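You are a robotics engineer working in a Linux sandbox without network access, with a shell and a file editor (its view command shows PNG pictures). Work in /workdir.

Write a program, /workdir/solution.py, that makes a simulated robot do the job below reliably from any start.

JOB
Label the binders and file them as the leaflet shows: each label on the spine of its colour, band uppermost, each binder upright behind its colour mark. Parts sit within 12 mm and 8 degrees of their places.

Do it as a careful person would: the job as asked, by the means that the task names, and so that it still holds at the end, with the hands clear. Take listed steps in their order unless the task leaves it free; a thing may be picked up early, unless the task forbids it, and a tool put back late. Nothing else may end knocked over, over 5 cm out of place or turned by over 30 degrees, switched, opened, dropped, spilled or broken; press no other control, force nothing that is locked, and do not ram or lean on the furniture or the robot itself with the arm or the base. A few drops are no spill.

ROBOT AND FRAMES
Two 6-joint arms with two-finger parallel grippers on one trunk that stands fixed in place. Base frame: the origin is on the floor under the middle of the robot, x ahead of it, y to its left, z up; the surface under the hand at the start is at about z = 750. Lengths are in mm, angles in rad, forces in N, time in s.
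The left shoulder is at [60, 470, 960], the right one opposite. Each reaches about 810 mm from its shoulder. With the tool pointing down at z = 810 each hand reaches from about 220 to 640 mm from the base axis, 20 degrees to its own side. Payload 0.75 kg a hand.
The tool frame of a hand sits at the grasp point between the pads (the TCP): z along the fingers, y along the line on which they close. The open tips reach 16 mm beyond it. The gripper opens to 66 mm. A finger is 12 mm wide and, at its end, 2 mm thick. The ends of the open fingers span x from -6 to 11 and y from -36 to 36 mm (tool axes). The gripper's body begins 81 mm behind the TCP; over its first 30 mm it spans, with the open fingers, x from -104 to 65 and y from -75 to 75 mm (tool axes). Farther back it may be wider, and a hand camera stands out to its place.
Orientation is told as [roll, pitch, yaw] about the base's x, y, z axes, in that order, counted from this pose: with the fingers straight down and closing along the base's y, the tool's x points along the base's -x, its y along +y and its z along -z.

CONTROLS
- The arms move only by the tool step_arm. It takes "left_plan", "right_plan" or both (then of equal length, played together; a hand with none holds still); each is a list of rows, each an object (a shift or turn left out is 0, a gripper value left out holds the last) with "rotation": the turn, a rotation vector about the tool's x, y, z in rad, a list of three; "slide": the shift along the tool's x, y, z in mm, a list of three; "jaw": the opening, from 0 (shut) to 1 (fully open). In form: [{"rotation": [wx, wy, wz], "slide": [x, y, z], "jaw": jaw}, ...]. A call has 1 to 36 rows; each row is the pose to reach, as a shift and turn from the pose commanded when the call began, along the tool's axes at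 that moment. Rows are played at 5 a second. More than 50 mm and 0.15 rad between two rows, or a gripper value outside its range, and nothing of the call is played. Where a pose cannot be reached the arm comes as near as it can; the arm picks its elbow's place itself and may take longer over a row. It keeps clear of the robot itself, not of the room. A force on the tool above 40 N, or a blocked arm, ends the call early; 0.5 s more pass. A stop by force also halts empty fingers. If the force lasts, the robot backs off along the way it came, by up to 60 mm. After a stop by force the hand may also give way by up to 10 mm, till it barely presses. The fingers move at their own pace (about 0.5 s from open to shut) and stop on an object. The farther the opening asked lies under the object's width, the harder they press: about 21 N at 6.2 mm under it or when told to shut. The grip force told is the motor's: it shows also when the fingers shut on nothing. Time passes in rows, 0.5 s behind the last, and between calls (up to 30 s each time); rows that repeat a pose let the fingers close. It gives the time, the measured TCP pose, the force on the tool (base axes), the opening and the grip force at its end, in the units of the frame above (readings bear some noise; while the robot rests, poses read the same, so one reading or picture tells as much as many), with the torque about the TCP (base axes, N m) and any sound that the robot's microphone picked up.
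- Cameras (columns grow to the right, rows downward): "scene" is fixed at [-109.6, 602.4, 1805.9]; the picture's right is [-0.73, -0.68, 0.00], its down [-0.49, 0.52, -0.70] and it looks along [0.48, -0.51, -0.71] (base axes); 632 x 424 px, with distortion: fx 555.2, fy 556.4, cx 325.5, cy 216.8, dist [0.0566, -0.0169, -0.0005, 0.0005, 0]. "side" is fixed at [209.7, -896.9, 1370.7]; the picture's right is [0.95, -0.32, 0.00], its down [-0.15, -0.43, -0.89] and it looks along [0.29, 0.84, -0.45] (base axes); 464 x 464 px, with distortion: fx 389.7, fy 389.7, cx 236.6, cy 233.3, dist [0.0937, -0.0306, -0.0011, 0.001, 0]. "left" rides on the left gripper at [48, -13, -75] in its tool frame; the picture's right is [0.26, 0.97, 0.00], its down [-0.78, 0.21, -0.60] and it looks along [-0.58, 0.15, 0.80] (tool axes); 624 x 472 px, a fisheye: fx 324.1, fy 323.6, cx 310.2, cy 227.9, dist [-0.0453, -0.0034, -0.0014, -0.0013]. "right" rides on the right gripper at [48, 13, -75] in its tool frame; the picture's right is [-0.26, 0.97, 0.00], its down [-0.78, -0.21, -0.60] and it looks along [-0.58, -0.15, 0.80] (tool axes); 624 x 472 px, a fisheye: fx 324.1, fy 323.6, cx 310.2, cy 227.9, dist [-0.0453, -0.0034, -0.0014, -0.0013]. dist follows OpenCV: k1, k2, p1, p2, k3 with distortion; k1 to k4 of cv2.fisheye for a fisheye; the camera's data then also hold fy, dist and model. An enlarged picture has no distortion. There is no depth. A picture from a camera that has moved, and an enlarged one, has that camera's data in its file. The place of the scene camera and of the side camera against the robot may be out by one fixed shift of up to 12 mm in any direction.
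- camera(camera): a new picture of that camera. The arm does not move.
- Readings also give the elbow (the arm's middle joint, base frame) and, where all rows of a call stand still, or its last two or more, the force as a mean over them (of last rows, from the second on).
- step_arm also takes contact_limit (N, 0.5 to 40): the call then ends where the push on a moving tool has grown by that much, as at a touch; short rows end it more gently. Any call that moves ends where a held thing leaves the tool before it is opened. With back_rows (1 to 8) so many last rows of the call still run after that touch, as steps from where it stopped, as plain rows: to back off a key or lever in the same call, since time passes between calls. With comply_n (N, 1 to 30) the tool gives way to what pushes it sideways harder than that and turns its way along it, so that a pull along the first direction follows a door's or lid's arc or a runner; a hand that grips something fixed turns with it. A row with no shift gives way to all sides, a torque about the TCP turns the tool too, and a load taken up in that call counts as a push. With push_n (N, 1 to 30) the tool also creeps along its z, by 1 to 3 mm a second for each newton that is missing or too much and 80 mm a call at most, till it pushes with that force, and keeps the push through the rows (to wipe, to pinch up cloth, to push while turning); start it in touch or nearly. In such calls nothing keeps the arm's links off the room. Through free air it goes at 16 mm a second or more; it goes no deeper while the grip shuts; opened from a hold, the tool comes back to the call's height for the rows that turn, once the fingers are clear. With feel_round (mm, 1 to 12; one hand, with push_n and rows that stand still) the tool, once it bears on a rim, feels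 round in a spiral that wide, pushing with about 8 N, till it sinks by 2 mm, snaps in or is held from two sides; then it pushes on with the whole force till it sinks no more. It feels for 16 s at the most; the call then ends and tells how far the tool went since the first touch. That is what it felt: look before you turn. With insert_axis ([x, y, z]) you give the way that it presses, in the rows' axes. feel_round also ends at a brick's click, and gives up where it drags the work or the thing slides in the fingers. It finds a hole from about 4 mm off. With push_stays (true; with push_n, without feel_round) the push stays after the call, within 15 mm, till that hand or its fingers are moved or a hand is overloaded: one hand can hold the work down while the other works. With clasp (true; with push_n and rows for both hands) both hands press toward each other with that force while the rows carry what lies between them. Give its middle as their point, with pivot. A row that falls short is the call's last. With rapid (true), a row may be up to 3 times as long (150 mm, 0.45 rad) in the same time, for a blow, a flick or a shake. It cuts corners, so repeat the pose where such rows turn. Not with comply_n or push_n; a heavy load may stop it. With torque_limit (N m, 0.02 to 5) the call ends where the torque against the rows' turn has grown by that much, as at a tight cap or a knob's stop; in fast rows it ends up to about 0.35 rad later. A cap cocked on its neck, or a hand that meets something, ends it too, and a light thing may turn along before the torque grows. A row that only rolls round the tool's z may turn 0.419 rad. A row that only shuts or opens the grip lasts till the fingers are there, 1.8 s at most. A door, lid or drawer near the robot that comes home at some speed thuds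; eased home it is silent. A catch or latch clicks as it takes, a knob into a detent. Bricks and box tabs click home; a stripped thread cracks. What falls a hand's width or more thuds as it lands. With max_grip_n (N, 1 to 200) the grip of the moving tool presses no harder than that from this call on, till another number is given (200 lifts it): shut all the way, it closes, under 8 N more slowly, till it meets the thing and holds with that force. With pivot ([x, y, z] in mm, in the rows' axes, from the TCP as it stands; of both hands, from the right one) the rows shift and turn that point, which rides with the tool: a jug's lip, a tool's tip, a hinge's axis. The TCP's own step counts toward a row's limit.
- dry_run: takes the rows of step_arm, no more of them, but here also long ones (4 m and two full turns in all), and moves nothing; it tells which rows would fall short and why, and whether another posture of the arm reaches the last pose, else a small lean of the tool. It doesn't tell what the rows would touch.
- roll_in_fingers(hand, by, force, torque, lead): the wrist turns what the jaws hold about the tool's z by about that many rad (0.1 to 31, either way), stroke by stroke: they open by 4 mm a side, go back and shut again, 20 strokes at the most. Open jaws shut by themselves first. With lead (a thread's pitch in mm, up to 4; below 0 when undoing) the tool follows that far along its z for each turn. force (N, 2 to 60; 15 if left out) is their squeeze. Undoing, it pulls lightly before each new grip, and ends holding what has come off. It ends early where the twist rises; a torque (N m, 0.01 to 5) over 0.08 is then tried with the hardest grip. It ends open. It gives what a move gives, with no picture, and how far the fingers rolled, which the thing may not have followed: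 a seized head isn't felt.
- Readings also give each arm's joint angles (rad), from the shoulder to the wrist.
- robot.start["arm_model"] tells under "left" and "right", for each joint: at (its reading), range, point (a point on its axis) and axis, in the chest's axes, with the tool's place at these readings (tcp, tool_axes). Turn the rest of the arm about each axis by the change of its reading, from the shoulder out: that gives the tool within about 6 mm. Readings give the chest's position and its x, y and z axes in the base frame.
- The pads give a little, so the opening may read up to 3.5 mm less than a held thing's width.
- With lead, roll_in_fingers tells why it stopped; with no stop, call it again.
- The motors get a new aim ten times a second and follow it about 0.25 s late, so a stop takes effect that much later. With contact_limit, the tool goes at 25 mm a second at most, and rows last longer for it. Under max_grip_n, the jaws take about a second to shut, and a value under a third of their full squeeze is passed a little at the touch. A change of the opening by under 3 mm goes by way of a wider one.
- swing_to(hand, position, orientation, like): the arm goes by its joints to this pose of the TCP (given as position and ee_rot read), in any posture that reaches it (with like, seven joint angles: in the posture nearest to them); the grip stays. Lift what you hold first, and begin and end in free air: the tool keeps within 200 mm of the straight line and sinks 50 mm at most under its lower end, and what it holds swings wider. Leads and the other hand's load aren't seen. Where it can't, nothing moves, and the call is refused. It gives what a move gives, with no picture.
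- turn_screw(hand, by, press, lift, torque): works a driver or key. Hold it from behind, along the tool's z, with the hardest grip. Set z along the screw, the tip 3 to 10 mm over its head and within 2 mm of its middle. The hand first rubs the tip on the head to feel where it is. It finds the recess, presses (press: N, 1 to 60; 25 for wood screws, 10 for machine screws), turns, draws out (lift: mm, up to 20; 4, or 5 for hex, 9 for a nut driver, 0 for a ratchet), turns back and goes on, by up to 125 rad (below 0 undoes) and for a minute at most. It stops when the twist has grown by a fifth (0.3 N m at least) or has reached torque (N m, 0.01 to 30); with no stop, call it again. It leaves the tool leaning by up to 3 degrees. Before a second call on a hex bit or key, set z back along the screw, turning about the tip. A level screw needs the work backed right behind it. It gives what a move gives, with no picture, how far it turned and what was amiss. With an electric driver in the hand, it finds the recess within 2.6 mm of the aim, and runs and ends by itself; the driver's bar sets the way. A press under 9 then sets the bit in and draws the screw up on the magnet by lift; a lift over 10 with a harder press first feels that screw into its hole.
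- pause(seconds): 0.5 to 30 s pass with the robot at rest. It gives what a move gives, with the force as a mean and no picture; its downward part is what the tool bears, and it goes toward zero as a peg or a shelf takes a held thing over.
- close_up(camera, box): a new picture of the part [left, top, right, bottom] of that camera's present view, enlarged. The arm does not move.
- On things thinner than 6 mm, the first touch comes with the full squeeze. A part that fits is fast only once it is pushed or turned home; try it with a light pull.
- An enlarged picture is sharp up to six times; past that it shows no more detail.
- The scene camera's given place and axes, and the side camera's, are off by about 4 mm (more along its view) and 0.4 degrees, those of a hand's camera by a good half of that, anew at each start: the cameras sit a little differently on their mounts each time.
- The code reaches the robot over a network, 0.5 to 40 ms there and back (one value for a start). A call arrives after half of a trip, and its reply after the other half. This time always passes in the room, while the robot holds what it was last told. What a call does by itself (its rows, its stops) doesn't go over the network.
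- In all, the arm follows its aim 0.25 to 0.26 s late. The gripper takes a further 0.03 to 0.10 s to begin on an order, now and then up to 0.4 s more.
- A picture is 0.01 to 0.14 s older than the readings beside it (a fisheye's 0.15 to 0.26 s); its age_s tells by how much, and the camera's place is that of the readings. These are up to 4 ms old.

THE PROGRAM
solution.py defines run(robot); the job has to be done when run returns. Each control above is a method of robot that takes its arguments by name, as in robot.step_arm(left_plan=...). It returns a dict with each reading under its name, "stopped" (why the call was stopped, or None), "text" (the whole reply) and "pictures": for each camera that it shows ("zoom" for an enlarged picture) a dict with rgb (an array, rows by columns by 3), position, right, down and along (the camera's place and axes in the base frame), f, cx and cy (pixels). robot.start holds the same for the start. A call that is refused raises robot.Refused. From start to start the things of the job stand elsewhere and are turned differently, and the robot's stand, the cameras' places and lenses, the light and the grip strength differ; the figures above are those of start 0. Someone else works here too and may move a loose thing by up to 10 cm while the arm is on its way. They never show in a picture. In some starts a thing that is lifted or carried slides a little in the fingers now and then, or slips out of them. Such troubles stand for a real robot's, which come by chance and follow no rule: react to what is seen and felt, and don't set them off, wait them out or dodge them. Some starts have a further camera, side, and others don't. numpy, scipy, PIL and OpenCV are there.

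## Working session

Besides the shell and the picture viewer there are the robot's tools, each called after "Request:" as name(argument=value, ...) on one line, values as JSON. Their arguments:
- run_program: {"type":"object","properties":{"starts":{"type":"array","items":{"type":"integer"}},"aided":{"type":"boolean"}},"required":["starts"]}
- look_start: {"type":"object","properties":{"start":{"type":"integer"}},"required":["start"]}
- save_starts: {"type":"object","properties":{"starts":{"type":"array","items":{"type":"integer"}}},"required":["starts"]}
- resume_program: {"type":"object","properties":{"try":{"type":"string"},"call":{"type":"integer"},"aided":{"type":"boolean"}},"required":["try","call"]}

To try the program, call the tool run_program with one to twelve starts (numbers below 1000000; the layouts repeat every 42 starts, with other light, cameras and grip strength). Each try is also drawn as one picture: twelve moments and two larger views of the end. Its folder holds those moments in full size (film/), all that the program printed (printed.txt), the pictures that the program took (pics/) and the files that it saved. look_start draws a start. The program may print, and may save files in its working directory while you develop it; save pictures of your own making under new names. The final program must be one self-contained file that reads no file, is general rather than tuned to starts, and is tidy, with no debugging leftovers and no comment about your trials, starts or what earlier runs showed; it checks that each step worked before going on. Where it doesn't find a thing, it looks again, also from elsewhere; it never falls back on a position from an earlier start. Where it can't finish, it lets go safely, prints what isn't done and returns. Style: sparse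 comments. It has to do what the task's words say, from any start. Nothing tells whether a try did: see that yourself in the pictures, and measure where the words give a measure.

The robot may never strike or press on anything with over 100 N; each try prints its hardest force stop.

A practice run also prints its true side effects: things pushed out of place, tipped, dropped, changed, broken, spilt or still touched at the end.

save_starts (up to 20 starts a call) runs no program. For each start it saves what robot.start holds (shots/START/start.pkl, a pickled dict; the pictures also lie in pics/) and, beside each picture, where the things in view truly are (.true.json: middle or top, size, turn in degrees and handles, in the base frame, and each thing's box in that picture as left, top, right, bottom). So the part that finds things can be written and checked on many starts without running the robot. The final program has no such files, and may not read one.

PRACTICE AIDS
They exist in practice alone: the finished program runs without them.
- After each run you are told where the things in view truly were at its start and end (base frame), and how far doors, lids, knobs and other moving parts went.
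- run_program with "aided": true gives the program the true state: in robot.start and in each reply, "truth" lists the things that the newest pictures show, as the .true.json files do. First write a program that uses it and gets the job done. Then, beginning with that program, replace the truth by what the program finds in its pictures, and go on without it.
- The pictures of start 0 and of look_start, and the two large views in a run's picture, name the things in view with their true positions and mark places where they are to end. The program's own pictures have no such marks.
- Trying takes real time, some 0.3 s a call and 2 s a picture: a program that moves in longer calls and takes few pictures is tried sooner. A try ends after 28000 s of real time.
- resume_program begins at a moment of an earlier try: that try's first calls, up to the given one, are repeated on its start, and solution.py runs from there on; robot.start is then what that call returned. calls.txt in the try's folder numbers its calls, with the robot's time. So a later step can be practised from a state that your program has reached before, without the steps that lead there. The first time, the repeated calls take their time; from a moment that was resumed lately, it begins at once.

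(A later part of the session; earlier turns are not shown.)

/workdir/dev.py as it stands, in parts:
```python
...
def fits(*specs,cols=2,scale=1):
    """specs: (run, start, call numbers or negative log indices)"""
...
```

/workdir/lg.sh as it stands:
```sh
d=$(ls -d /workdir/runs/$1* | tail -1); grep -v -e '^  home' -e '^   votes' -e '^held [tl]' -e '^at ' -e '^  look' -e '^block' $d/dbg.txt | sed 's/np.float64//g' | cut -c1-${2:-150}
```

Request:
run_program(starts=[42,46,48,55,58,70], aided=true)

```text
start 42: the program ran to its end; ended at 1977 s after 1304 calls; force stops 0; side effects: none; picture: runs/051_start42/film.png
truly, at the start (base frame, mm): binder holder middle [564.0, -371.0, 845.0], turned 172.0 degrees; red binder middle [484.0, 220.0, 842.0], turned -89.0 degrees; red spine label middle [359.0, -21.0, 810.0], turned -61.0 degrees; blue binder middle [482.0, 352.0, 842.0], turned -89.0 degrees; blue spine label middle [412.0, -115.0, 810.0], turned -61.0 degrees; yellow binder middle [484.0, 132.0, 842.0], turned -89.0 degrees; yellow spine label middle [342.0, 11.0, 810.0], turned -61.0 degrees; green binder middle [483.0, 308.0, 842.0], turned -89.0 degrees; green spine label middle [429.0, -147.0, 810.0], turned -61.0 degrees; purple binder middle [484.0, 176.0, 842.0], turned -89.0 degrees; purple spine label middle [377.0, -52.0, 810.0], turned -61.0 degrees; orange binder middle [483.0, 264.0, 842.0], turned -89.0 degrees; orange spine label middle [394.0, -84.0, 810.0], turned -61.0 degrees; label block middle [408.0, -56.0, 780.0], turned -61.0 degrees; slotted sorter middle [483.0, 242.0, 775.0], turned -89.0 degrees; leaflet middle [695.0, -6.0, 889.0], turned -88.0 degrees
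truly, at the end (base frame, mm): binder holder middle [504.0, -374.0, 845.0], turned 166.0 degrees; red binder middle [598.0, -392.0, 867.0], turned 166.0 degrees; red spine label middle [619.0, -311.0, 906.0], turned 166.0 degrees; blue binder middle [558.0, -390.0, 867.0], turned 167.0 degrees; blue spine label middle [579.0, -308.0, 907.0], turned 167.0 degrees; yellow binder middle [523.0, -377.0, 867.0], turned 167.0 degrees; yellow spine label middle [543.0, -295.0, 904.0], turned 167.0 degrees; green binder middle [488.0, -373.0, 867.0], turned 167.0 degrees; green spine label middle [508.0, -291.0, 906.0], turned 167.0 degrees; purple binder middle [450.0, -360.0, 867.0], turned 167.0 degrees; purple spine label middle [469.0, -278.0, 906.0], turned 167.0 degrees; orange binder middle [414.0, -352.0, 867.0], turned 167.0 degrees; orange spine label middle [433.0, -270.0, 904.0], turned 167.0 degrees; lower shell middle [460.0, 554.0, 760.0], turned -90.0 degrees
truly, parts that move: clip box lid turns from 0 (shut) to 150 (open) degrees: -0 at the start, -0 to -0 on the way, -0 at the end
! 37 the holder is not where it was place_holder>drag_holder
! 784 the red binder is not to be seen find_binder
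! 830 the red binder is not to be seen find_binder
! 877 the red binder is not to be seen find_binder
! 923 the red binder is not to be seen find_binder
! 969 the red binder is not to be seen find_binder
! 1028 the blue binder lies where no hand can move it restand>shove
! 1028 the blue binder lies where no hand can move it restand>shove
! 1028 the blue binder lies where no hand can move it restand>shove
! 1028 the blue binder lies where no hand can move it restand>shove
! 1028 the blue binder lies where no hand can move it restand>shove
! 1078 the yellow binder is not to be seen find_binder
! 1142 the yellow binder lies where no hand can move it restand>shove
! 1142 the yellow binder lies where no hand can move it restand>shove
! 1142 the yellow binder lies where no hand can move it restand>shove
! 1142 the yellow binder lies where no hand can move it restand>shove
! 1198 the green binder is not where it was restand>carry>grip_binder
! 1252 the green binder is not to be seen find_binder
! 1270 the green binder lies where no hand can move it restand>shove
! 1270 the green binder lies where no hand can move it restand>shove
! 1270 the green binder lies where no hand can move it restand>shove
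! 1285 the purple binder lies where no hand can move it restand>shove
! 1285 the purple binder lies where no hand can move it restand>shove
! 1285 the purple binder lies where no hand can move it restand>shove
! 1285 the purple binder lies where no hand can move it restand>shove
! 1285 the purple binder lies where no hand can move it restand>shove
filed 0

start 46: the program ran to its end; ended at 1838 s after 1313 calls; force stops 0; side effects: none; picture: runs/051_start46/film.png
truly, at the start (base frame, mm): binder holder middle [613.0, -339.0, 845.0], turned -179.0 degrees; red binder middle [466.0, 328.0, 842.0], turned -117.0 degrees; red spine label middle [396.0, 14.0, 810.0], turned -66.0 degrees; blue binder middle [525.0, 446.0, 842.0], turned -117.0 degrees; blue spine label middle [440.0, -85.0, 810.0], turned -66.0 degrees; yellow binder middle [426.0, 249.0, 842.0], turned -117.0 degrees; yellow spine label middle [382.0, 47.0, 810.0], turned -66.0 degrees; green binder middle [505.0, 407.0, 842.0], turned -117.0 degrees; green spine label middle [454.0, -118.0, 810.0], turned -66.0 degrees; purple binder middle [446.0, 289.0, 842.0], turned -117.0 degrees; purple spine label middle [411.0, -19.0, 810.0], turned -66.0 degrees; orange binder middle [485.0, 367.0, 842.0], turned -117.0 degrees; orange spine label middle [425.0, -52.0, 810.0], turned -66.0 degrees; label block middle [441.0, -25.0, 780.0], turned -66.0 degrees; slotted sorter middle [476.0, 348.0, 775.0], turned -117.0 degrees; leaflet middle [723.0, -21.0, 889.0], turned -97.0 degrees
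truly, at the end (base frame, mm): binder holder middle [587.0, -341.0, 845.0], turned 180.0 degrees; red binder middle [682.0, -346.0, 867.0], turned 180.0 degrees; red spine label middle [681.0, -262.0, 905.0], turned 180.0 degrees; blue binder middle [642.0, -341.0, 867.0], turned 180.0 degrees; blue spine label middle [643.0, -256.0, 905.0], turned 180.0 degrees; yellow binder middle [605.0, -343.0, 867.0], turned -180.0 degrees; yellow spine label middle [605.0, -258.0, 904.0], turned -180.0 degrees; green binder middle [569.0, -340.0, 867.0], turned 179.0 degrees; green spine label middle [571.0, -256.0, 904.0], turned 179.0 degrees; purple binder middle [537.0, -345.0, 867.0], turned 180.0 degrees; purple spine label middle [537.0, -261.0, 905.0], turned 180.0 degrees; orange binder middle [354.0, -199.0, 861.0], turned 159.0 degrees; orange spine label middle [383.0, -120.0, 898.0], turned 159.0 degrees; slotted sorter middle [476.0, 348.0, 775.0], turned -117.0 degrees
truly, parts that move: clip box lid turns from 0 (shut) to 150 (open) degrees: -0 at the start, -0 to -0 on the way, -0 at the end
! 824 the red binder is not to be seen find_binder
! 836 the red binder lies where no hand can move it restand>shove
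! 836 the red binder lies where no hand can move it restand>shove
! 836 the red binder lies where no hand can move it restand>shove
! 836 the red binder lies where no hand can move it restand>shove
! 858 the left hand finds no place to look from find_binder>look_at_binder>look_at>viewpoint
! 858 the blue binder lies where no hand can move it restand>shove
! 858 the blue binder lies where no hand can move it restand>shove
! 858 the blue binder lies where no hand can move it restand>shove
! 858 the blue binder lies where no hand can move it restand>shove
! 871 the yellow binder lies where no hand can move it restand>shove
! 871 the yellow binder lies where no hand can move it restand>shove
! 871 the yellow binder lies where no hand can move it restand>shove
! 871 the yellow binder lies where no hand can move it restand>shove
! 871 the yellow binder lies where no hand can move it restand>shove
! 921 the green binder is not to be seen find_binder
! 971 the green binder is not to be seen find_binder
! 1014 the green binder lies where no hand can move it restand>shove
! 1014 the green binder lies where no hand can move it restand>shove
! 1014 the green binder lies where no hand can move it restand>shove
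! 1026 the purple binder lies where no hand can move it restand>shove
! 1026 the purple binder lies where no hand can move it restand>shove
! 1026 the purple binder lies where no hand can move it restand>shove
! 1026 the purple binder lies where no hand can move it restand>shove
! 1026 the purple binder lies where no hand can move it restand>shove
! 1071 the orange binder is not where it was restand>carry>grip_binder
! 1103 the holder is not where it was file
! 1137 the holder is not to be seen er>find_holder
! 1162 the holder is not where it was file
! 1194 the holder is not to be seen er>find_holder
! 1219 the holder is not where it was file
! 1251 the holder is not to be seen er>find_holder
! 1275 the holder is not where it was file
! 1309 the holder is not to be seen er>find_holder
filed 0

start 48: the program ran to its end; ended at 1402 s after 953 calls; force stops 10, the hardest at 60 N; side effects: none; picture: runs/051_start48/film.png
truly, at the start (base frame, mm): binder holder middle [590.0, -308.0, 845.0], turned 128.0 degrees; red binder middle [464.0, 322.0, 842.0], turned -85.0 degrees; red spine label middle [543.0, 54.0, 810.0], turned -121.0 degrees; blue binder middle [451.0, 453.0, 842.0], turned -85.0 degrees; blue spine label middle [488.0, -39.0, 810.0], turned -121.0 degrees; yellow binder middle [472.0, 234.0, 842.0], turned -85.0 degrees; yellow spine label middle [561.0, 85.0, 810.0], turned -121.0 degrees; green binder middle [455.0, 410.0, 842.0], turned -85.0 degrees; green spine label middle [470.0, -70.0, 810.0], turned -121.0 degrees; purple binder middle [468.0, 278.0, 842.0], turned -85.0 degrees; purple spine label middle [525.0, 23.0, 810.0], turned -121.0 degrees; orange binder middle [460.0, 366.0, 842.0], turned -85.0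 degrees; orange spine label middle [506.0, -8.0, 810.0], turned -121.0 degrees; slotted sorter middle [462.0, 344.0, 775.0], turned -85.0 degrees; label block middle [537.0, -6.0, 780.0], turned -121.0 degrees; leaflet middle [709.0, 62.0, 889.0], turned -89.0 degrees
truly, at the end (base frame, mm): binder holder middle [594.0, -299.0, 845.0], turned 135.0 degrees; red binder middle [662.0, -362.0, 867.0], turned 133.0 degrees; red spine label middle [724.0, -305.0, 904.0], turned 133.0 degrees; blue binder middle [636.0, -335.0, 867.0], turned 132.0 degrees; blue spine label middle [698.0, -278.0, 906.0], turned 132.0 degrees; yellow binder middle [609.0, -310.0, 867.0], turned 138.0 degrees; yellow spine label middle [665.0, -247.0, 904.0], turned 138.0 degrees; green binder middle [582.0, -284.0, 867.0], turned 133.0 degrees; green spine label middle [644.0, -227.0, 904.0], turned 133.0 degrees; purple binder middle [556.0, -256.0, 867.0], turned 133.0 degrees; purple spine label middle [618.0, -199.0, 903.0], turned 133.0 degrees; orange binder middle [528.0, -235.0, 867.0], turned 139.0 degrees; orange spine label middle [583.0, -171.0, 904.0], turned 139.0 degrees; slotted sorter middle [462.0, 344.0, 775.0], turned -85.0 degrees
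truly, parts that move: clip box lid turns from 0 (shut) to 150 (open) degrees: -0 at the start, -0 to -0 on the way, -0 at the end
! 161 the blue binder slipped out of the fingers bring>carry>slide>follow>send>heed>check_hold
! 429 the green binder slipped out of the fingers bring>carry>slide>follow>send>heed>check_hold
! 827 the right arm was stopped restand>shove>go>follow>send
! 828 the right arm was stopped restand>shove>go>follow>send
! 829 the right arm was stopped restand>shove>go>follow>send
! 830 the right arm was stopped restand>shove>go>follow>send
! 831 the right arm was stopped restand>shove>go>follow>send
! 846 the right arm was stopped restand>shove>go>follow>send
! 854 the right arm was stopped restand>shove>settle>slide>follow>send
! 862 the right arm was stopped restand>shove>settle>slide>follow>send
! 870 the right arm was stopped restand>shove>settle>slide>follow>send
! 878 the right arm was stopped restand>shove>settle>slide>follow>send
! 892 the yellow binder lies where no hand can move it restand>shove
! 892 the yellow binder lies where no hand can move it restand>shove
! 892 the yellow binder lies where no hand can move it restand>shove
! 892 the yellow binder lies where no hand can move it restand>shove
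! 892 the yellow binder lies where no hand can move it restand>shove
! 910 the green binder lies where no hand can move it restand>shove
! 910 the green binder lies where no hand can move it restand>shove
! 910 the green binder lies where no hand can move it restand>shove
! 910 the green binder lies where no hand can move it restand>shove
! 910 the green binder lies where no hand can move it restand>shove
! 925 the purple binder is not where it was restand>carry>grip_binder
! 937 the purple binder lies where no hand can move it restand>shove
! 937 the purple binder lies where no hand can move it restand>shove
! 937 the purple binder lies where no hand can move it restand>shove
! 937 the purple binder lies where no hand can move it restand>shove
! 949 the orange binder lies where no hand can move it restand>shove
! 949 the orange binder lies where no hand can move it restand>shove
! 949 the orange binder lies where no hand can move it restand>shove
! 949 the orange binder lies where no hand can move it restand>shove
! 949 the orange binder lies where no hand can move it restand>shove
filed 0

start 55: the program ran to its end; ended at 933 s after 765 calls; force stops 0; side effects: none; picture: runs/051_start55/film.png
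truly, at the start (base frame, mm): binder holder middle [521.0, -465.0, 845.0], turned 142.0 degrees; red binder middle [451.0, 215.0, 842.0], turned -77.0 degrees; red spine label middle [410.0, -29.0, 810.0], turned -86.0 degrees; blue binder middle [421.0, 344.0, 842.0], turned -77.0 degrees; blue spine label middle [417.0, -137.0, 810.0], turned -86.0 degrees; yellow binder middle [471.0, 129.0, 842.0], turned -77.0 degrees; yellow spine label middle [407.0, 7.0, 810.0], turned -86.0 degrees; green binder middle [431.0, 301.0, 842.0], turned -77.0 degrees; green spine label middle [420.0, -173.0, 810.0], turned -86.0 degrees; purple binder middle [461.0, 172.0, 842.0], turned -77.0 degrees; purple spine label middle [412.0, -65.0, 810.0], turned -86.0 degrees; orange binder middle [441.0, 258.0, 842.0], turned -77.0 degrees; orange spine label middle [415.0, -101.0, 810.0], turned -86.0 degrees; label block middle [439.0, -81.0, 780.0], turned -86.0 degrees; slotted sorter middle [446.0, 237.0, 775.0], turned -77.0 degrees; leaflet middle [691.0, -102.0, 889.0], turned -95.0 degrees
truly, at the end (base frame, mm): binder holder middle [521.0, -465.0, 845.0], turned 142.0 degrees; red binder middle [598.0, -521.0, 867.0], turned 142.0 degrees; red spine label middle [651.0, -455.0, 905.0], turned 142.0 degrees; blue binder middle [569.0, -498.0, 867.0], turned 141.0 degrees; blue spine label middle [623.0, -434.0, 903.0], turned 141.0 degrees; yellow binder middle [538.0, -478.0, 867.0], turned 142.0 degrees; yellow spine label middle [591.0, -412.0, 900.0], turned 142.0 degrees; green binder middle [503.0, -457.0, 867.0], turned 142.0 degrees; green spine label middle [555.0, -390.0, 903.0], turned 142.0 degrees; purple binder middle [477.0, -433.0, 867.0], turned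 141.0 degrees; purple spine label middle [529.0, -367.0, 903.0], turned 141.0 degrees; orange binder middle [446.0, -411.0, 867.0], turned 142.0 degrees; orange spine label middle [498.0, -345.0, 905.0], turned 142.0 degrees; lower shell middle [460.0, 503.0, 760.0], turned -90.0 degrees
truly, parts that move: clip box lid turns from 0 (shut) to 150 (open) degrees: -0 at the start, -0 to -0 on the way, -0 at the end
! 563 the purple binder slipped out of the fingers stand_upright>carry>slide>follow>send>heed>check_hold
filed 6

start 58: the program ran to its end; ended at 2390 s after 1540 calls; force stops 0; side effects: none; picture: runs/051_start58/film.png
truly, at the start (base frame, mm): binder holder middle [455.0, -419.0, 845.0], turned -165.0 degrees; red binder middle [432.0, 245.0, 842.0], turned -92.0 degrees; red spine label middle [565.0, 6.0, 810.0], turned -104.0 degrees; blue binder middle [437.0, 377.0, 842.0], turned -92.0 degrees; blue spine label middle [540.0, -99.0, 810.0], turned -104.0 degrees; yellow binder middle [429.0, 157.0, 842.0], turned -92.0 degrees; yellow spine label middle [574.0, 41.0, 810.0], turned -104.0 degrees; green binder middle [435.0, 333.0, 842.0], turned -92.0 degrees; green spine label middle [531.0, -134.0, 810.0], turned -104.0 degrees; purple binder middle [430.0, 201.0, 842.0], turned -92.0 degrees; purple spine label middle [557.0, -29.0, 810.0], turned -104.0 degrees; orange binder middle [434.0, 289.0, 842.0], turned -92.0 degrees; orange spine label middle [548.0, -64.0, 810.0], turned -104.0 degrees; slotted sorter middle [433.0, 267.0, 775.0], turned -92.0 degrees; label block middle [577.0, -53.0, 780.0], turned -104.0 degrees
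truly, at the end (base frame, mm): binder holder middle [460.0, -412.0, 845.0], turned -168.0 degrees; red binder middle [547.0, -394.0, 867.0], turned -168.0 degrees; red spine label middle [527.0, -312.0, 903.0], turned -168.0 degrees; blue binder middle [515.0, -405.0, 867.0], turned -167.0 degrees; blue spine label middle [497.0, -322.0, 905.0], turned -167.0 degrees; yellow binder middle [478.0, -412.0, 867.0], turned -167.0 degrees; yellow spine label middle [459.0, -330.0, 903.0], turned -167.0 degrees; green binder middle [446.0, -419.0, 867.0], turned -168.0 degrees; green spine label middle [428.0, -337.0, 905.0], turned -168.0 degrees; purple binder middle [284.0, -304.0, 861.0], turned 173.0 degrees; purple spine label middle [293.0, -220.0, 896.0], turned 173.0 degrees; orange binder middle [369.0, -434.0, 867.0], turned -171.0 degrees; orange spine label middle [357.0, -351.0, 903.0], turned -171.0 degrees; slotted sorter middle [433.0, 267.0, 775.0], turned -92.0 degrees
truly, parts that move: clip box lid turns from 0 (shut) to 150 (open) degrees: -0 at the start, -0 to -0 on the way, -0 at the end
! 767 the red binder is not where it was restand>carry>grip_binder
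! 782 the red binder lies where no hand can move it restand>shove
! 782 the red binder lies where no hand can move it restand>shove
! 782 the red binder lies where no hand can move it restand>shove
! 782 the red binder lies where no hand can move it restand>shove
! 794 the left hand finds no place to look from find_binder>look_at_binder>look_at>viewpoint
! 794 the blue binder lies where no hand can move it restand>shove
! 794 the blue binder lies where no hand can move it restand>shove
! 794 the blue binder lies where no hand can move it restand>shove
! 794 the blue binder lies where no hand can move it restand>shove
! 844 the yellow binder is not to be seen find_binder
! 893 the yellow binder is not to be seen find_binder
! 943 the yellow binder is not to be seen find_binder
! 961 the yellow binder lies where no hand can move it restand>shove
! 961 the yellow binder lies where no hand can move it restand>shove
! 1010 the green binder is not to be seen find_binder
! 1060 the green binder is not to be seen find_binder
! 1109 the green binder is not to be seen find_binder
! 1155 the green binder is not where it was restand>carry>grip_binder
! 1168 the left hand finds no place to look from find_binder>look_at_binder>look_at>viewpoint
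! 1267 the holder is not where it was file
! 1302 the holder is not to be seen er>find_holder
! 1325 the holder is not where it was file
! 1358 the holder is not to be seen er>find_holder
! 1381 the holder is not where it was file
! 1413 the holder is not to be seen er>find_holder
! 1436 the holder is not where it was file
! 1469 the holder is not to be seen er>find_holder
! 1492 the holder is not where it was file
! 1525 the holder is not to be seen er>find_holder
! 1537 the orange binder lies where no hand can move it restand>shove
! 1537 the orange binder lies where no hand can move it restand>shove
! 1537 the orange binder lies where no hand can move it restand>shove
! 1537 the orange binder lies where no hand can move it restand>shove
! 1537 the orange binder lies where no hand can move it restand>shove
filed 0

start 70: the program ran to its end; ended at 2909 s after 2017 calls; force stops 2, the hardest at 40 N; side effects: none; picture: runs/051_start70/film.png
truly, at the start (base frame, mm): binder holder middle [471.0, -312.0, 845.0], turned -1.0 degrees; red binder middle [486.0, 367.0, 842.0], turned -89.0 degrees; red spine label middle [388.0, 89.0, 810.0], turned -61.0 degrees; blue binder middle [483.0, 499.0, 842.0], turned -89.0 degrees; blue spine label middle [440.0, -6.0, 810.0], turned -61.0 degrees; yellow binder middle [488.0, 279.0, 842.0], turned -89.0 degrees; yellow spine label middle [371.0, 120.0, 810.0], turned -61.0 degrees; green binder middle [484.0, 455.0, 842.0], turned -89.0 degrees; green spine label middle [457.0, -38.0, 810.0], turned -61.0 degrees; purple binder middle [487.0, 323.0, 842.0], turned -89.0 degrees; purple spine label middle [405.0, 57.0, 810.0], turned -61.0 degrees; orange binder middle [485.0, 411.0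, 842.0], turned -89.0 degrees; orange spine label middle [423.0, 25.0, 810.0], turned -61.0 degrees; label block middle [436.0, 53.0, 780.0], turned -61.0 degrees; slotted sorter middle [485.0, 389.0, 775.0], turned -89.0 degrees; leaflet middle [702.0, 57.0, 889.0], turned -90.0 degrees
truly, at the end (base frame, mm): binder holder middle [453.0, -330.0, 845.0], turned -12.0 degrees; red binder middle [383.0, -47.0, 799.0], turned 29.0 degrees; red spine label middle [455.0, 2.0, 831.0], turned 30.0 degrees; blue binder middle [398.0, -321.0, 867.0], turned -12.0 degrees; blue spine label middle [381.0, -404.0, 907.0], turned -12.0 degrees; yellow binder middle [434.0, -327.0, 867.0], turned -13.0 degrees; yellow spine label middle [417.0, -410.0, 903.0], turned -13.0 degrees; green binder middle [473.0, -331.0, 867.0], turned -15.0 degrees; green spine label middle [452.0, -413.0, 905.0], turned -15.0 degrees; purple binder middle [506.0, -341.0, 867.0], turned -9.0 degrees; purple spine label middle [492.0, -424.0, 902.0], turned -9.0 degrees; orange binder middle [529.0, -514.0, 883.0], turned 161.0 degrees; orange spine label middle [551.0, -451.0, 946.0], turned 161.0 degrees; slotted sorter middle [485.0, 389.0, 775.0], turned -89.0 degrees
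truly, parts that move: clip box lid turns from 0 (shut) to 150 (open) degrees: -0 at the start, -0 to -0 on the way, -0 at the end
! 165 the holder is not where it was file
! 337 the holder is not where it was file
! 371 the holder is not to be seen er>find_holder
! 382 the purple binder slipped out of the fingers file>look_past_binder>go>follow>send>heed>check_hold
! 825 the holder is not where it was file
! 1061 the holder is not where it was file
! 1095 the holder is not to be seen er>find_holder
! 1122 the holder is not where it was file
! 1181 the holder is not where it was file
! 1214 the holder is not to be seen er>find_holder
! 1238 the holder is not where it was file
! 1271 the holder is not to be seen er>find_holder
! 1296 the holder is not where it was file
! 1317 the orange binder is not where it was er>let_go>set_down
! 1371 the purple binder is not to be seen find_binder
! 1433 the purple binder lies where no hand can move it restand>shove
! 1433 the purple binder lies where no hand can move it restand>shove
! 1433 the purple binder lies where no hand can move it restand>shove
! 1433 the purple binder lies where no hand can move it restand>shove
! 1485 the blue binder is not to be seen find_binder
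! 1538 the blue binder is not to be seen find_binder
! 1591 the blue binder is not to be seen find_binder
! 1644 the blue binder is not to be seen find_binder
! 1696 the blue binder is not to be seen find_binder
! 1786 the holder is not where it was file
! 1820 the holder is not to be seen er>find_holder
! 1845 the holder is not where it was file
! 1879 the holder is not to be seen er>find_holder
! 1902 the holder is not where it was file
! 1960 the holder is not where it was file
! 1994 the holder is not to be seen er>find_holder
! 2005 the red binder slipped out of the fingers file>look_past_binder>go>follow>send>heed>check_hold
filed 0
```

```bash
cd /workdir; for s in 42 46 48 55 58; do echo == $s; grep -e '^filed' -e '^holder ' -e '=====' runs/051_start$s/dbg.txt | awk '/=====/{n++} n==6' | cut -c1-110 | tail -n +2 | awk '/^filed/{f++} f>=1' | head -22; done
```

```text
== 42
filed orange 122 0.98 [-1.2  1.9 -0.2] [-0.2 -0.1  0. ]  #729
holder 4 24 0.63 1 | err [0.9 0.2] 1.3 #732
holder 10 25 0.66 0 | err [ 3.9 -4.9] 1.1 #732
holder 21 68 0.99 0 | err [ 63.1 -19. ] 3.8 #732
holder 4 30 0.83 1 | err [0.2 1.2] 1.3 #735
holder 10 31 0.86 0 | err [3.7 1.8] 1.0 #735
holder 21 43 0.88 0 | err [31.4 -6.6] 1.8 #735
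holder 4 66 0.97 1 | err [-2.  -0.4] 1.3 #738
holder 10 66 0.97 0 | err [-2.  -3.5] 1.2 #738
holder 21 66 0.97 0 | err [-3.2 -4.7] 1.3 #738
== 46
filed orange 120 0.98 [0.6 1.4 1. ] [-0.2 -0.2 -0.2]  #772
holder 4 30 1.0 0 | err [ 1.5 11.9] -0.2 #775
holder 10 30 1.0 0 | err [ 1.3 11.9] -0.1 #775
holder 21 29 1.0 0 | err [ 0.6 13.8] -0.5 #775
holder 4 62 0.97 0 | err [ 1.1 11.5] 0.1 #778
holder 10 62 0.97 0 | err [-0.3 11.3] 0.4 #778
holder 21 62 0.97 0 | err [-2.1 10.3] 0.6 #778
holder 4 56 0.82 0 | err [ 2.4 11.7] 0.0 #781
holder 10 62 0.91 0 | err [ 5.6 15.9] 0.9 #781
holder 21 57 0.84 0 | err [ 5.4 22.3] 0.8 #781
== 48
filed orange 136 0.64 [-0.9  0.6 -0.8] [ 0.   1.3 -0. ]  #796
holder 4 4 1.0 0 | err [10.5  1.8] 0.9 #799
holder 10 4 1.0 0 | err [10.7  2.3] 0.9 #799
holder 21 99 0.97 1 | err [78.5 15.8] 2.0 #799
filed orange 71 0.32 [ 2.1 -6.5 -0.8] [-0.7  0.4  0.3]  #799
filed yellow 84 0.44 [ 0.8  6.1 -0.1] [ 0.1  0.1 -0.4]  #799
filed blue 37 0.2 [ 0.5 -0.5 -0.6] [ 0.   0.2 -0. ]  #799
filed green 58 0.31 [0.9 3.9 1.6] [ 0.  -0.3  0.3]  #799
filed purple 83 0.42 [2.  1.5 0.2] [ 0.1 -0.1 -0.6]  #799
filed red 33 0.18 [-0.1 -0.4 -0.3] [ 0.  -0.8  0.3]  #799
holder 4 29 0.62 1 | err [78.5 14.5] 2.0 #802
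holder 10 31 0.66 0 | err [78.6 10.8] 1.9 #802
holder 21 72 0.67 0 | err [206.9  99.8] -24.7 #802
filed orange 39 0.17 [-2.2 -9.9  3. ] [-0.   1.5 -0.4]  #802
filed yellow 9 0.05 [-0.   3.1  2. ] [-0.  -0.4  0.2]  #802
filed blue 10 0.05 [ 1.3 -0.8 -2.3] [ 0.  -0.1  0. ]  #802
filed green 7 0.04 [ 1.5 -0.1 -1.6] [0.  0.6 0. ]  #802
filed purple 19 0.1 [ 0.6 -1.6 -1.1] [-0.   0.5 -0.2]  #802
filed red 13 0.07 [ 1.4  1.6 -0.1] [0.  0.3 0.1]  #802
holder 4 18 0.17 0 | err [207.2 100.8] -24.8 #805
holder 10 19 0.17 0 | err [207.9 102.9] -24.3 #805
holder 21 39 0.38 0 | err [270.3 147.3] -35.4 #805
== 55
filed orange 121 0.77 [ 5.  -4.2 -3.4] [ 0.3 -1.   0. ]  #756
holder 4 56 0.5 0 | err [ 0.8 -1.6] -0.1 #759
holder 10 65 0.58 0 | err [4.8 1.8] 0.6 #759
holder 21 20 0.49 0 | err [-15.5 -54.4] -21.2 #759
holder 4 30 0.97 0 | err [-0.8 -0.6] -0.3 #762
holder 10 31 1.0 0 | err [0.3 1.5] -0.0 #762
holder 21 31 1.0 0 | err [0.2 4. ] -0.1 #762
holder 4 54 1.0 0 | err [-0.6 -1.2] -0.2 #765
holder 10 103 0.96 2 | err [ 8.5 -2.7] 0.8 #765
holder 21 103 0.96 1 | err [ 1.6 -1.8] 1.8 #765
filed red 127 0.94 [ 0.5 -3.3  2.8] [0.2 0.9 0.1]  #765
filed blue 140 0.75 [-0.4  1.9  1.8] [-0.1  1.  -0. ]  #765
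filed yellow 166 0.88 [0.7 1.6 1.1] [-0.2  1.4  0. ]  #765
filed green 104 0.53 [ 1.8  4.7 -0.3] [-0.1  2.  -0. ]  #765
filed purple 162 0.81 [ 0.9  0.9 -0.1] [ 0.   1.5 -0.3]  #765
filed orange 195 0.84 [ 2.   0.2 -0.2] [-0.7  1.7 -0.1]  #765
== 58
filed orange 110 0.76 [-1.4 -0.2  1.2] [-0.3 -0.2 -0.1]  #709
holder 4 57 0.98 0 | err [ 3.8 -2.7] 1.0 #712
holder 10 57 0.98 0 | err [ 2.3 -2.1] 1.2 #712
holder 21 39 1.0 0 | err [ 0.4 -1.8] 1.3 #712
holder 4 36 0.86 0 | err [ 4.1 -2. ] 0.6 #715
holder 10 35 0.83 0 | err [ 3.1 -0.3] 0.4 #715
holder 21 58 0.66 0 | err [37.8 11.6] -32.0 #715
holder 4 63 0.93 0 | err [ 4.7 -2. ] 0.9 #718
holder 10 63 0.93 0 | err [4.3 0.6] 1.0 #718
holder 21 63 0.93 0 | err [3.2 4.6] 1.2 #718
```

```bash
cd /workdir; bash lg.sh 051_start70 130 | grep -v -e '^pressed' -e '^label' -e '^over spine' -e '^held back' -e '^   at' -e '^binder' | awk '/=====/{n++} n>=1' | sed -n 1,125p | cut -c1-135
```

```text
===== orange 
station 0.7140783387053684 [ 250. -100.] -95.0 
down l 85.2 [251.  -99.4 915.2] e [ 0.9 -0.4  4. ] 0.7 F [ 3.  -8.5  9. ] o 21.5 22.0   
   true ('orange spine label', [423.0, 25.0, 810.0], -61.0, 0) ('orange binder', [249.0, -100.0, 834.0], 175.0, 90) 
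   true ('orange spine label', [246.0, -139.0, 918.0], 174.0, 0) ('orange binder', [249.0, -102.0, 834.0], 175.0, 90) 
stand 1.0 [310. -40. 972.] 80.0 
down r 177.8 [299.7 -89.9 962.9] e [-1.3  1.   2.6] 1.0 F [-1.7 -0.6  5.6] o 21.5 21.8   
upright orange 4 231 0.79 0 [309.4 -41.5]  #140
   true ('orange spine label', [293.0, -128.0, 899.0], -10.0, 90) ('orange binder', [307.0, -45.0, 861.0], -10.0, 0) 
filing 0.7254055105974347 -3.700000000000003 0.0 [(-98, 92), (-80, 48)] 
upright orange 4 112 0.99 0 [308.7 -42.4]  #143
holder 4 120 0.43 0 | err [-3.   2.7] 0.9 #153
holder 10 135 0.45 1 | err [-2.  -8.2] -1.5 #153
holder 21 142 0.46 0 | err [ -0.9 -16.6] -3.8 #153
holder 4 142 0.44 1 | err [-1.5 -0.5] 0.4 #156
holder 10 158 0.49 1 | err [-5.  -1.2] -0.0 #156
holder 21 144 0.42 0 | err [ -0.3 -14.3] -1.3 #156
holder 4 92 0.43 0 | err [-1.3  2.2] 0.3 #159
holder 10 88 0.41 0 | err [-1.4  1.9] -0.2 #159
holder 21 87 0.4 0 | err [-1.9  1. ] -0.5 #159
holder 4 166 0.5 2 | err [-2.3  1.3] 0.7 #162
holder 10 165 0.5 2 | err [-3.3  0.2] 0.6 #162
holder 21 136 0.4 0 | err [ -2.7 -15.1] 0.8 #162
holder 4 133 0.33 1 | err [-0.9  0.8] 1.0 #165
holder 10 157 0.38 0 | err [  2.9 -14.9] 0.9 #165
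holder 21 157 0.38 0 | err [ -2.4 -14.7] 0.5 #165
!!!!! the holder is not where it was step>file call 165 
down r 228.8 [ 535.3 -511.2  968.9] e [ 1.8 -0.9 -1.5] 0.3 F [4.  1.1 6.1] o 21.5 21.7   
upright orange 4 243 0.83 1 [ 532.5 -511.5]  #177
   true ('orange spine label', [477.0, -572.0, 899.0], -42.0, 90) ('orange binder', [533.0, -510.0, 861.0], -42.0, 0) 
holder 4 206 0.52 1 | err [-1.7  2.7] 0.2 #180
holder 10 206 0.61 0 | err [-3.1  1.5] 0.1 #180
holder 21 204 0.61 0 | err [-2.1  2.7] 0.2 #180
holder 4 327 0.52 1 | err [-2.6  1. ] 0.8 #183
holder 10 351 0.56 2 | err [-6.7  2.1] 0.8 #183
holder 21 336 0.54 1 | err [-4.4 -0.4] 0.8 #183
holder 4 351 0.56 1 | err [-1.3  2.2] 0.9 #186
holder 10 349 0.56 1 | err [-1.4  2.7] 1.0 #186
holder 21 351 0.56 1 | err [-1.8  2.9] 1.1 #186
filing 0.7183403044960701 -3.700000000000003 0.0 [(-98, 92), (-80, 48)] 
upright orange 4 113 1.0 0 [ 531.7 -510.8]  #189
holder 4 124 0.45 1 | err [-2.9  4.1] 1.0 #198
holder 10 153 0.52 0 | err [-1.8 -6.7] -1.6 #198
holder 21 127 0.42 0 | err [ -0.5 -15. ] -4.3 #198
holder 4 118 0.37 0 | err [-1.9  0.6] 0.5 #201
holder 10 140 0.44 1 | err [1.1 0.7] 0.0 #201
holder 21 131 0.38 0 | err [ -1.6 -11.9] -1.7 #201
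holder 4 87 0.39 0 | err [-1.   3.5] 0.5 #204
holder 10 100 0.44 0 | err [-2.1  4. ] -0.6 #204
holder 21 101 0.44 0 | err [-2.8  4.1] -0.7 #204
holder 4 211 0.61 1 | err [-1.7  2.3] 0.6 #207
holder 10 211 0.61 1 | err [-2.3  2.4] 0.3 #207
holder 21 165 0.47 0 | err [ -1.3 -11. ] 0.6 #207
holder glimpse 113 0.42 0 | err [-3.   2.5] 0.6 #210
   true ('orange binder', [560.0, -408.0, 959.0], 0.0, 0) ('binder holder', [471.0, -312.0, 845.0], -1.0, 0) 
entering r 294.0 [ 562.5 -303.4 1020. ] e [ 0.7  0.1 -0.4] 0.4 F [-15.6  -6.4  -7.6] o 21.5 22.3   
down r 296.6 [ 562.2 -306.9  972.6] e [ 0.3 -0.5  1.3] 0.2 F [13.4  4.2  4.9] o 21.5 21.8   
holder glimpse 139 0.46 0 | err [-2.   2.3] 0.6 #227
filed orange 109 0.77 [-0.7  0.2  0.3] [ 0.1 -0.3  0.1]  #227
   true ('orange binder', [563.0, -312.0, 867.0], 0.0, 0) ('binder holder', [471.0, -312.0, 845.0], -1.0, 0) ('orange spine label'
===== purple 
station 0.7162439754213982 [ 250. -100.] -95.0 
down l 322.8 [251.1 -99.7 910.3] e [ 1.1  0.2 -1. ] 0.1 F [ 1.3 -5.3  0.5] o 21.5 21.8   
   true ('purple spine label', [405.0, 57.0, 810.0], -61.0, 0) ('purple binder', [251.0, -98.0, 834.0], 175.0, 90) 
   true ('purple spine label', [250.0, -131.0, 918.0], 174.0, 0) ('purple binder', [252.0, -96.0, 834.0], 175.0, 90) 
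stand 1.0 [310. -40. 972.] 80.0 
down r 411.8 [301.1 -87.9 962.6] e [-0.1  2.3  4.6] 0.9 F [0.4 0.  4.8] o 21.5 22.7   
upright purple 4 248 0.85 0 [310.7 -40.9]  #312
   true ('purple spine label', [294.0, -127.0, 896.0], -10.0, 90) ('purple binder', [310.0, -45.0, 861.0], -10.0, 0) 
filing 1.0 -3.700000000000003 0.0 [(-98, 92), (-80, 48)] 
upright purple 4 111 0.99 0 [310.5 -41.6]  #315
holder 4 93 0.41 0 | err [-2.5  3.3] 0.8 #325
holder 10 91 0.4 0 | err [-3.6  4.8] 1.1 #325
holder 21 86 0.34 0 | err [ -0.1 -17.5] -3.5 #325
holder 4 72 0.38 1 | err [-1.7  0.4] 0.6 #328
holder 10 90 0.47 1 | err [-5.8  0.8] 0.1 #328
holder 21 78 0.39 0 | err [  1.3 -14.6] -0.4 #328
holder 4 178 0.54 2 | err [-2.7  1.3] 0.3 #331
holder 10 180 0.55 1 | err [-4.5 -0. ] -0.1 #331
holder 21 164 0.48 0 | err [ -1.8 -15.9] -2.4 #331
holder 4 24 0.11 0 | err [-0.1  2.7] 0.3 #334
holder 10 50 0.22 0 | err [ 6.4 -4.4] 1.9 #334
holder 21 24 0.18 0 | err [-39.6  -6. ] -1.8 #334
holder 4 90 0.31 0 | err [-2.9  1.9] 0.8 #337
holder 10 89 0.31 0 | err [-6.4  1.2] 0.9 #337
holder 21 84 0.27 1 | err [-11.6 -21.5] 1.1 #337
!!!!! the holder is not where it was step>file call 337 
down r 467.4 [ 533.  -509.5  972.2] e [-0.9 -0.1 -1.8] 0.2 F [8.2 0.5 8.7] o 21.5 22.3   
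upright purple 4 241 0.82 1 [ 529.8 -512.4]  #350
   true ('purple spine label', [473.0, -573.0, 896.0], -42.0, 90) ('purple binder', [530.0, -511.0, 861.0], -42.0, 0) 
holder 4 146 0.43 0 | err [-1.7  3.3] 0.2 #353
holder 10 157 0.48 1 | err [-0.8  1.4] 0.0 #353
holder 21 146 0.48 0 | err [-2.   3.8] 0.2 #353
holder 4 204 0.37 2 | err [-2.6  1.2] 0.7 #356
holder 10 234 0.43 2 | err [-7.1  2.4] 0.5 #356
holder 21 181 0.33 1 | err [-4.5 -5. ] -0.0 #356
holder 4 220 0.43 0 | err [-1.8  2.2] 0.8 #359
holder 10 221 0.43 0 | err [-2.3  2.3] 1.0 #359
holder 21 168 0.32 0 | err [-37.1   2.7] 1.2 #359
holder 4 183 0.4 1 | err [-1.6  1. ] 0.7 #362
holder 10 184 0.41 1 | err [-1.9 -1.1] 0.7 #362
holder 21 173 0.37 1 | err [34.2 -2.8] 0.9 #362
holder 4 177 0.43 1 | err [-1.8  0.8] 0.6 #365
holder 10 177 0.43 1 | err [-2.2 -1.3] 0.5 #365
holder 21 133 0.41 0 | err [-37.3  -1.4] 0.7 #365
holder 4 98 0.33 0 | err [-2.2  1.2] 0.8 #368
holder 10 114 0.38 2 | err [-7.7  6.1] 0.9 #368
holder 21 97 0.37 0 | err [ 30.4 126. ] 132.0 #368
holder 4 175 0.42 0 | err [-1.2  1.9] 0.6 #371
holder 10 185 0.45 1 | err [-6.3 -6.5] 0.4 #371
holder 21 67 0.22 0 | err [-24.4  16.9] 143.3 #371
!!!!! the holder is not to be seen recover>find_holder call 371 
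filing 1.0 -3.700000000000003 0.0 [(-98, 92), (-80, 48)] 
upright purple 4 112 1.0 0 [ 529.2 -512.4]  #374
!!!!! the purple binder slipped out of the fingers step>file>look_past_binder>go>follow>send>heed>check_hold call 382 
   search -19.0 -19.0 -19.0 -19.0 -19.0 -19.0 -19.0 -19.0 
anyhow purple 246 0.89 2 [ 512.6 -530.9  861. ] [100.   -0.1   0. ]  #388
anyhow purple 228 1.0 1 [ 513.3 -531.5  860.9] [100.    0.1   0. ]  #391
anyhow purple 166 0.96 0 [ 512.2 -531.5  861.1] [100.    0.   -0.1]  #394
found purple [ 512.2 -531.5  861. ] [100.   0.   0.] [ 16.   0. -30. -48.] 
   true ('purple binder', [512.0, -535.0, 861.0], -41.0, 0) 
filing 1.0 -3.700000000000003 0.0 [(-98, 92), (-80, 48)] 
upright purple 4 116 1.0 0 [ 511.8 -532.6]  #397
holder 4 76 0.39 0 | err [-1.8  4.4] 0.3 #407
holder 10 75 0.38 0 | err [-2.3  6.3] 0.2 #407
```

```bash
cd /workdir; python3 - <<'E'
exec(open('dev.py').read())
fits((51,42,732,738),(51,46,778),(51,48,799),(51,55,765),(51,58,712),cols=3,scale=0.8)
E
```

```text
(no output)
```

View /workdir/v/a.png

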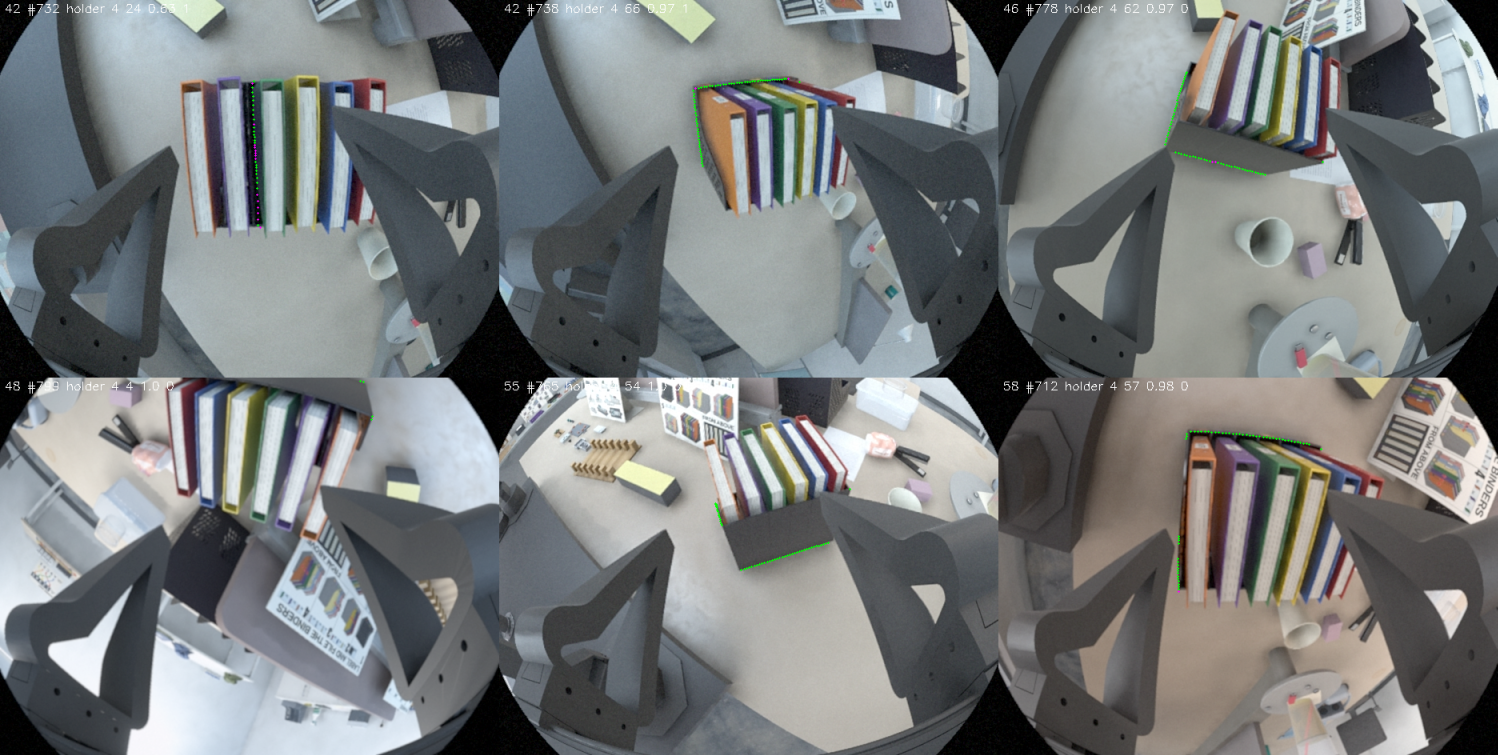

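```bash
cd /workdir; python3 - <<'E'
exec(open('dev.py').read())
fits((51,70,153,183,356,334),cols=2,scale=1)
E
sed -n '1,34p' src/40_things.py; sed -n '/^DIVIDER/,/^def finger_edges/p' src/40_things.py | head -90
```

```text
# ------------------------------------------------------------------- things
# Label: x toward its band. Block: x like the labels', origin in the middle of its top.
# Binder: x toward its top, z out of the spine, origin in the middle of the spine.
# Holder: slots side by side along x, marks toward -y, origin on the table.

LEAFLET_MARKS = ('red', 'blue', 'yellow', 'green', 'purple', 'orange')
BLOCK_TOP, SORTER_TOP, STAND_TOP, UPRIGHT_TOP = 810.3, 926.0, 918.0, 972.0
LABEL_ON_SPINE = 39.3
BINDER_CORNERS = np.array([(x, y, z) for x in (-111, 111) for y in (-12, 12) for z in (-168, 0)], float)
BINDER_OUTLINE = np.linspace([(-111, 0, 0), (111, 0, 0), (111, 0, -168), (-111, 0, -168)],
                             [(111, 0, 0), (111, 0, -168), (-111, 0, -168), (-111, 0, 0)], 8, endpoint=False).reshape(-1, 3)
LABEL_CORNERS = np.array([(x, y, 0) for x in (-33, 33) for y in (-9, 9)], float)
TOP_EDGE = pose(rot(1, np.pi / 2), (111, 0, -84))
UPRIGHT = inv(TOP_EDGE)
MIDDLE = shift(z=-84)
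HALF_TURNS = [np.diag([*signs, 1.0]) for signs in ((1, 1, 1), (-1, -1, 1), (1, -1, -1), (-1, 1, -1))]
TWINS = MIDDLE @ np.array(HALF_TURNS) @ inv(MIDDLE)
SPINE, TOP, FORE, BOTTOM = range(4)
DEPTHS = (168, 222, 168, 222)
RIMS = [MIDDLE @ pose(rot(1, rim * np.pi / 2)) @ shift(z=DEPTHS[rim] / 2) for rim in range(4)]
DIVIDER = np.array([(-92, 38), (-48, 42), (-23, 50), (-6.5, 62), (4, 80), (23, 140), (31, 167), (39, 183),
                    (52, 190), (92, 190)], float)


def outline(x0, x1, y0, y1, change, sides='-x +x -y +y', step=3.0, trim=2):
    lines = {'-x': ((x0, y0 + trim, 0), (x0, y1 - trim, 0), -X), '+x': ((x1, y0 + trim, 0), (x1, y1 - trim, 0), X),
             '-y': ((x0 + trim, y0, 0), (x1 - trim, y0, 0), -Y), '+y': ((x0 + trim, y1, 0), (x1 - trim, y1, 0), Y)}
    return np.vstack([edge(*lines[side], change, step) for side in sides.split()])


def label_place(k):
    return shift(-25.3, (k - 2.5) * 36.3)


DIVIDER = np.array([(-92, 38), (-48, 42), (-23, 50), (-6.5, 62), (4, 80), (23, 140), (31, 167), (39, 183),
                    (52, 190), (92, 190)], float)


def outline(x0, x1, y0, y1, change, sides='-x +x -y +y', step=3.0, trim=2):
    lines = {'-x': ((x0, y0 + trim, 0), (x0, y1 - trim, 0), -X), '+x': ((x1, y0 + trim, 0), (x1, y1 - trim, 0), X),
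             '-y': ((x0 + trim, y0, 0), (x1 - trim, y0, 0), -Y), '+y': ((x0 + trim, y1, 0), (x1 - trim, y1, 0), Y)}
    return np.vstack([edge(*lines[side], change, step) for side in sides.split()])


def label_place(k):
    return shift(-25.3, (k - 2.5) * 36.3)


BANDS = np.array([label_place(k) @ shift(24) for k in range(6)])
MARKS = np.array([pose(rot(0, np.pi / 2), ((k - 2.5) * 37, -92, 22)) for k in range(6)])


def field_edges(colour, step=3.0):
    return outline(-31.8, 15, -7.7, 7.7, LAB[colour] - LAB['white'] - 15 * BRIGHTER, step=step, trim=1.5)


def label_edges(colour):
    return np.vstack([field_edges(colour), outline(15, 33, -9, 9, LAB['liner'] - LAB[colour], '+x -y +y')])


def block_edges(labels):
    paler = np.array([-0.5, 0.3, -1])
    parts = [outline(-32, 32, -114, 114, paler, '+x -y +y', 5)]
    parts += [edge((-32, y - 6, 0), (-32, y + 6, 0), -X, paler - BRIGHTER, 3) for y in np.arange(-3, 4) * 36.3]
    return np.vstack(parts + [moved(label_place(k), label_edges(colour)) for colour, k in labels.items()])


def block_patches(labels):
    gaps, rows = np.arange(-3, 4) * 36.3, (np.arange(6) - 2.5) * 36.3
    parts = [patch([-22, -5], gaps, 0, 'liner', 1), patch(20, np.arange(-105, 106, 30), 0, 'liner', 1),
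             patch([-42, 42], gaps, 0, 'liner', -0.7), patch([-20, 0, 20], [-124, 124], 0, 'liner', -0.4),
             patch(-32.5, gaps, -35, 'dark', 0.4)]
    taken = rows[list(labels.values())] if labels else rows
    return parts + [patch([-26, -16], taken, 0, 'liner', -0.1 * len(taken))]


def circle(T, radius, change, n):
    return np.vstack([moved(T @ flat(0, 0, 0, angle), edge((radius, -1, 0), (radius, 1, 0), X, change))
                      for angle in np.arange(n) * 2 * np.pi / n])


def spine_marks(colour, labelled):
    parts = [outline(x - 0.6, x + 0.6, -6, 6, LAB[colour] - LAB['white'], '-x +x', 2, 1) for x in (2.3, 76.4)[:2 - 2 * labelled]]
    return np.vstack(parts + [circle(shift(-71), 7, LAB[colour] - LAB['white'], 16), circle(shift(-71), 4.8, BRIGHTER, 16)])


def binder_edges(colour, eye, depth=168, labelled=False):
    """The outline of the coloured faces that show from the eye, down to a depth behind the spine, and the spine's marks."""
    paler = -LAB[colour] * (0, 1, 1)
    parts = [np.zeros((0, 15))]
    if eye[2] > 0:
        parts += [spine_marks(colour, labelled), outline(-111, 111, -11, 11, paler, '-x +x', 2)]
    for side in (1, -1):
        y, shows = 11 * side, eye[1] * side > 11
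        if shows != (eye[2] > 0):
            parts.append(edge((-109, y, 0), (109, y, 0), side * Y + Z * shows, paler))
        if shows and depth > 160:
            parts.append(edge((-109, y, -168), (109, y, -168), -Z, paler, 6))
        for end in (1, -1):
            if eye[0] * end > 111:
                parts.append(edge((111 * end, y, -2), (111 * end, y, 2 - depth), end * X if shows else side * Y, paler))
            elif shows:
                parts.append(edge((111 * end, y, -2), (111 * end, y, 2 - depth), end * X, paler, 6))
    return np.vstack(parts)


def top_edges(colour, eye, rims=False):
    """What shows of a binder's top, from its middle: the pages sunk between the covers, and the rim of the spine."""
    tint = LAB[colour] * (0, 1, 1)
    parts = [edge((x, -7, -4), (x, 7, -4), np.sign(x) * X, -BRIGHTER, 2) for x in (-74, 76)]
    for side in (1, -1):
        z = 0 if eye[1] * side > 8.8 else -4
        parts.append(edge((-70, 8.8 * side, z), (70, 8.8 * side, z), -side * Y, LAB['white'] - LAB[colour]))
        if rims and eye[1] * side < 11:
            parts.append(edge((-82, 11 * side, 0), (82, 11 * side, 0), side * Y, -tint))
    if eye[0] > -84:
        parts.append(edge((-84, -10, 0), (-84, 10, 0), -X, -tint, 2))
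    return np.vstack(parts)


def upright_edges(colour, eye):
    return np.vstack([moved(UPRIGHT, binder_edges(colour, apply(TOP_EDGE, eye), labelled=True)), top_edges(colour, eye)])
```

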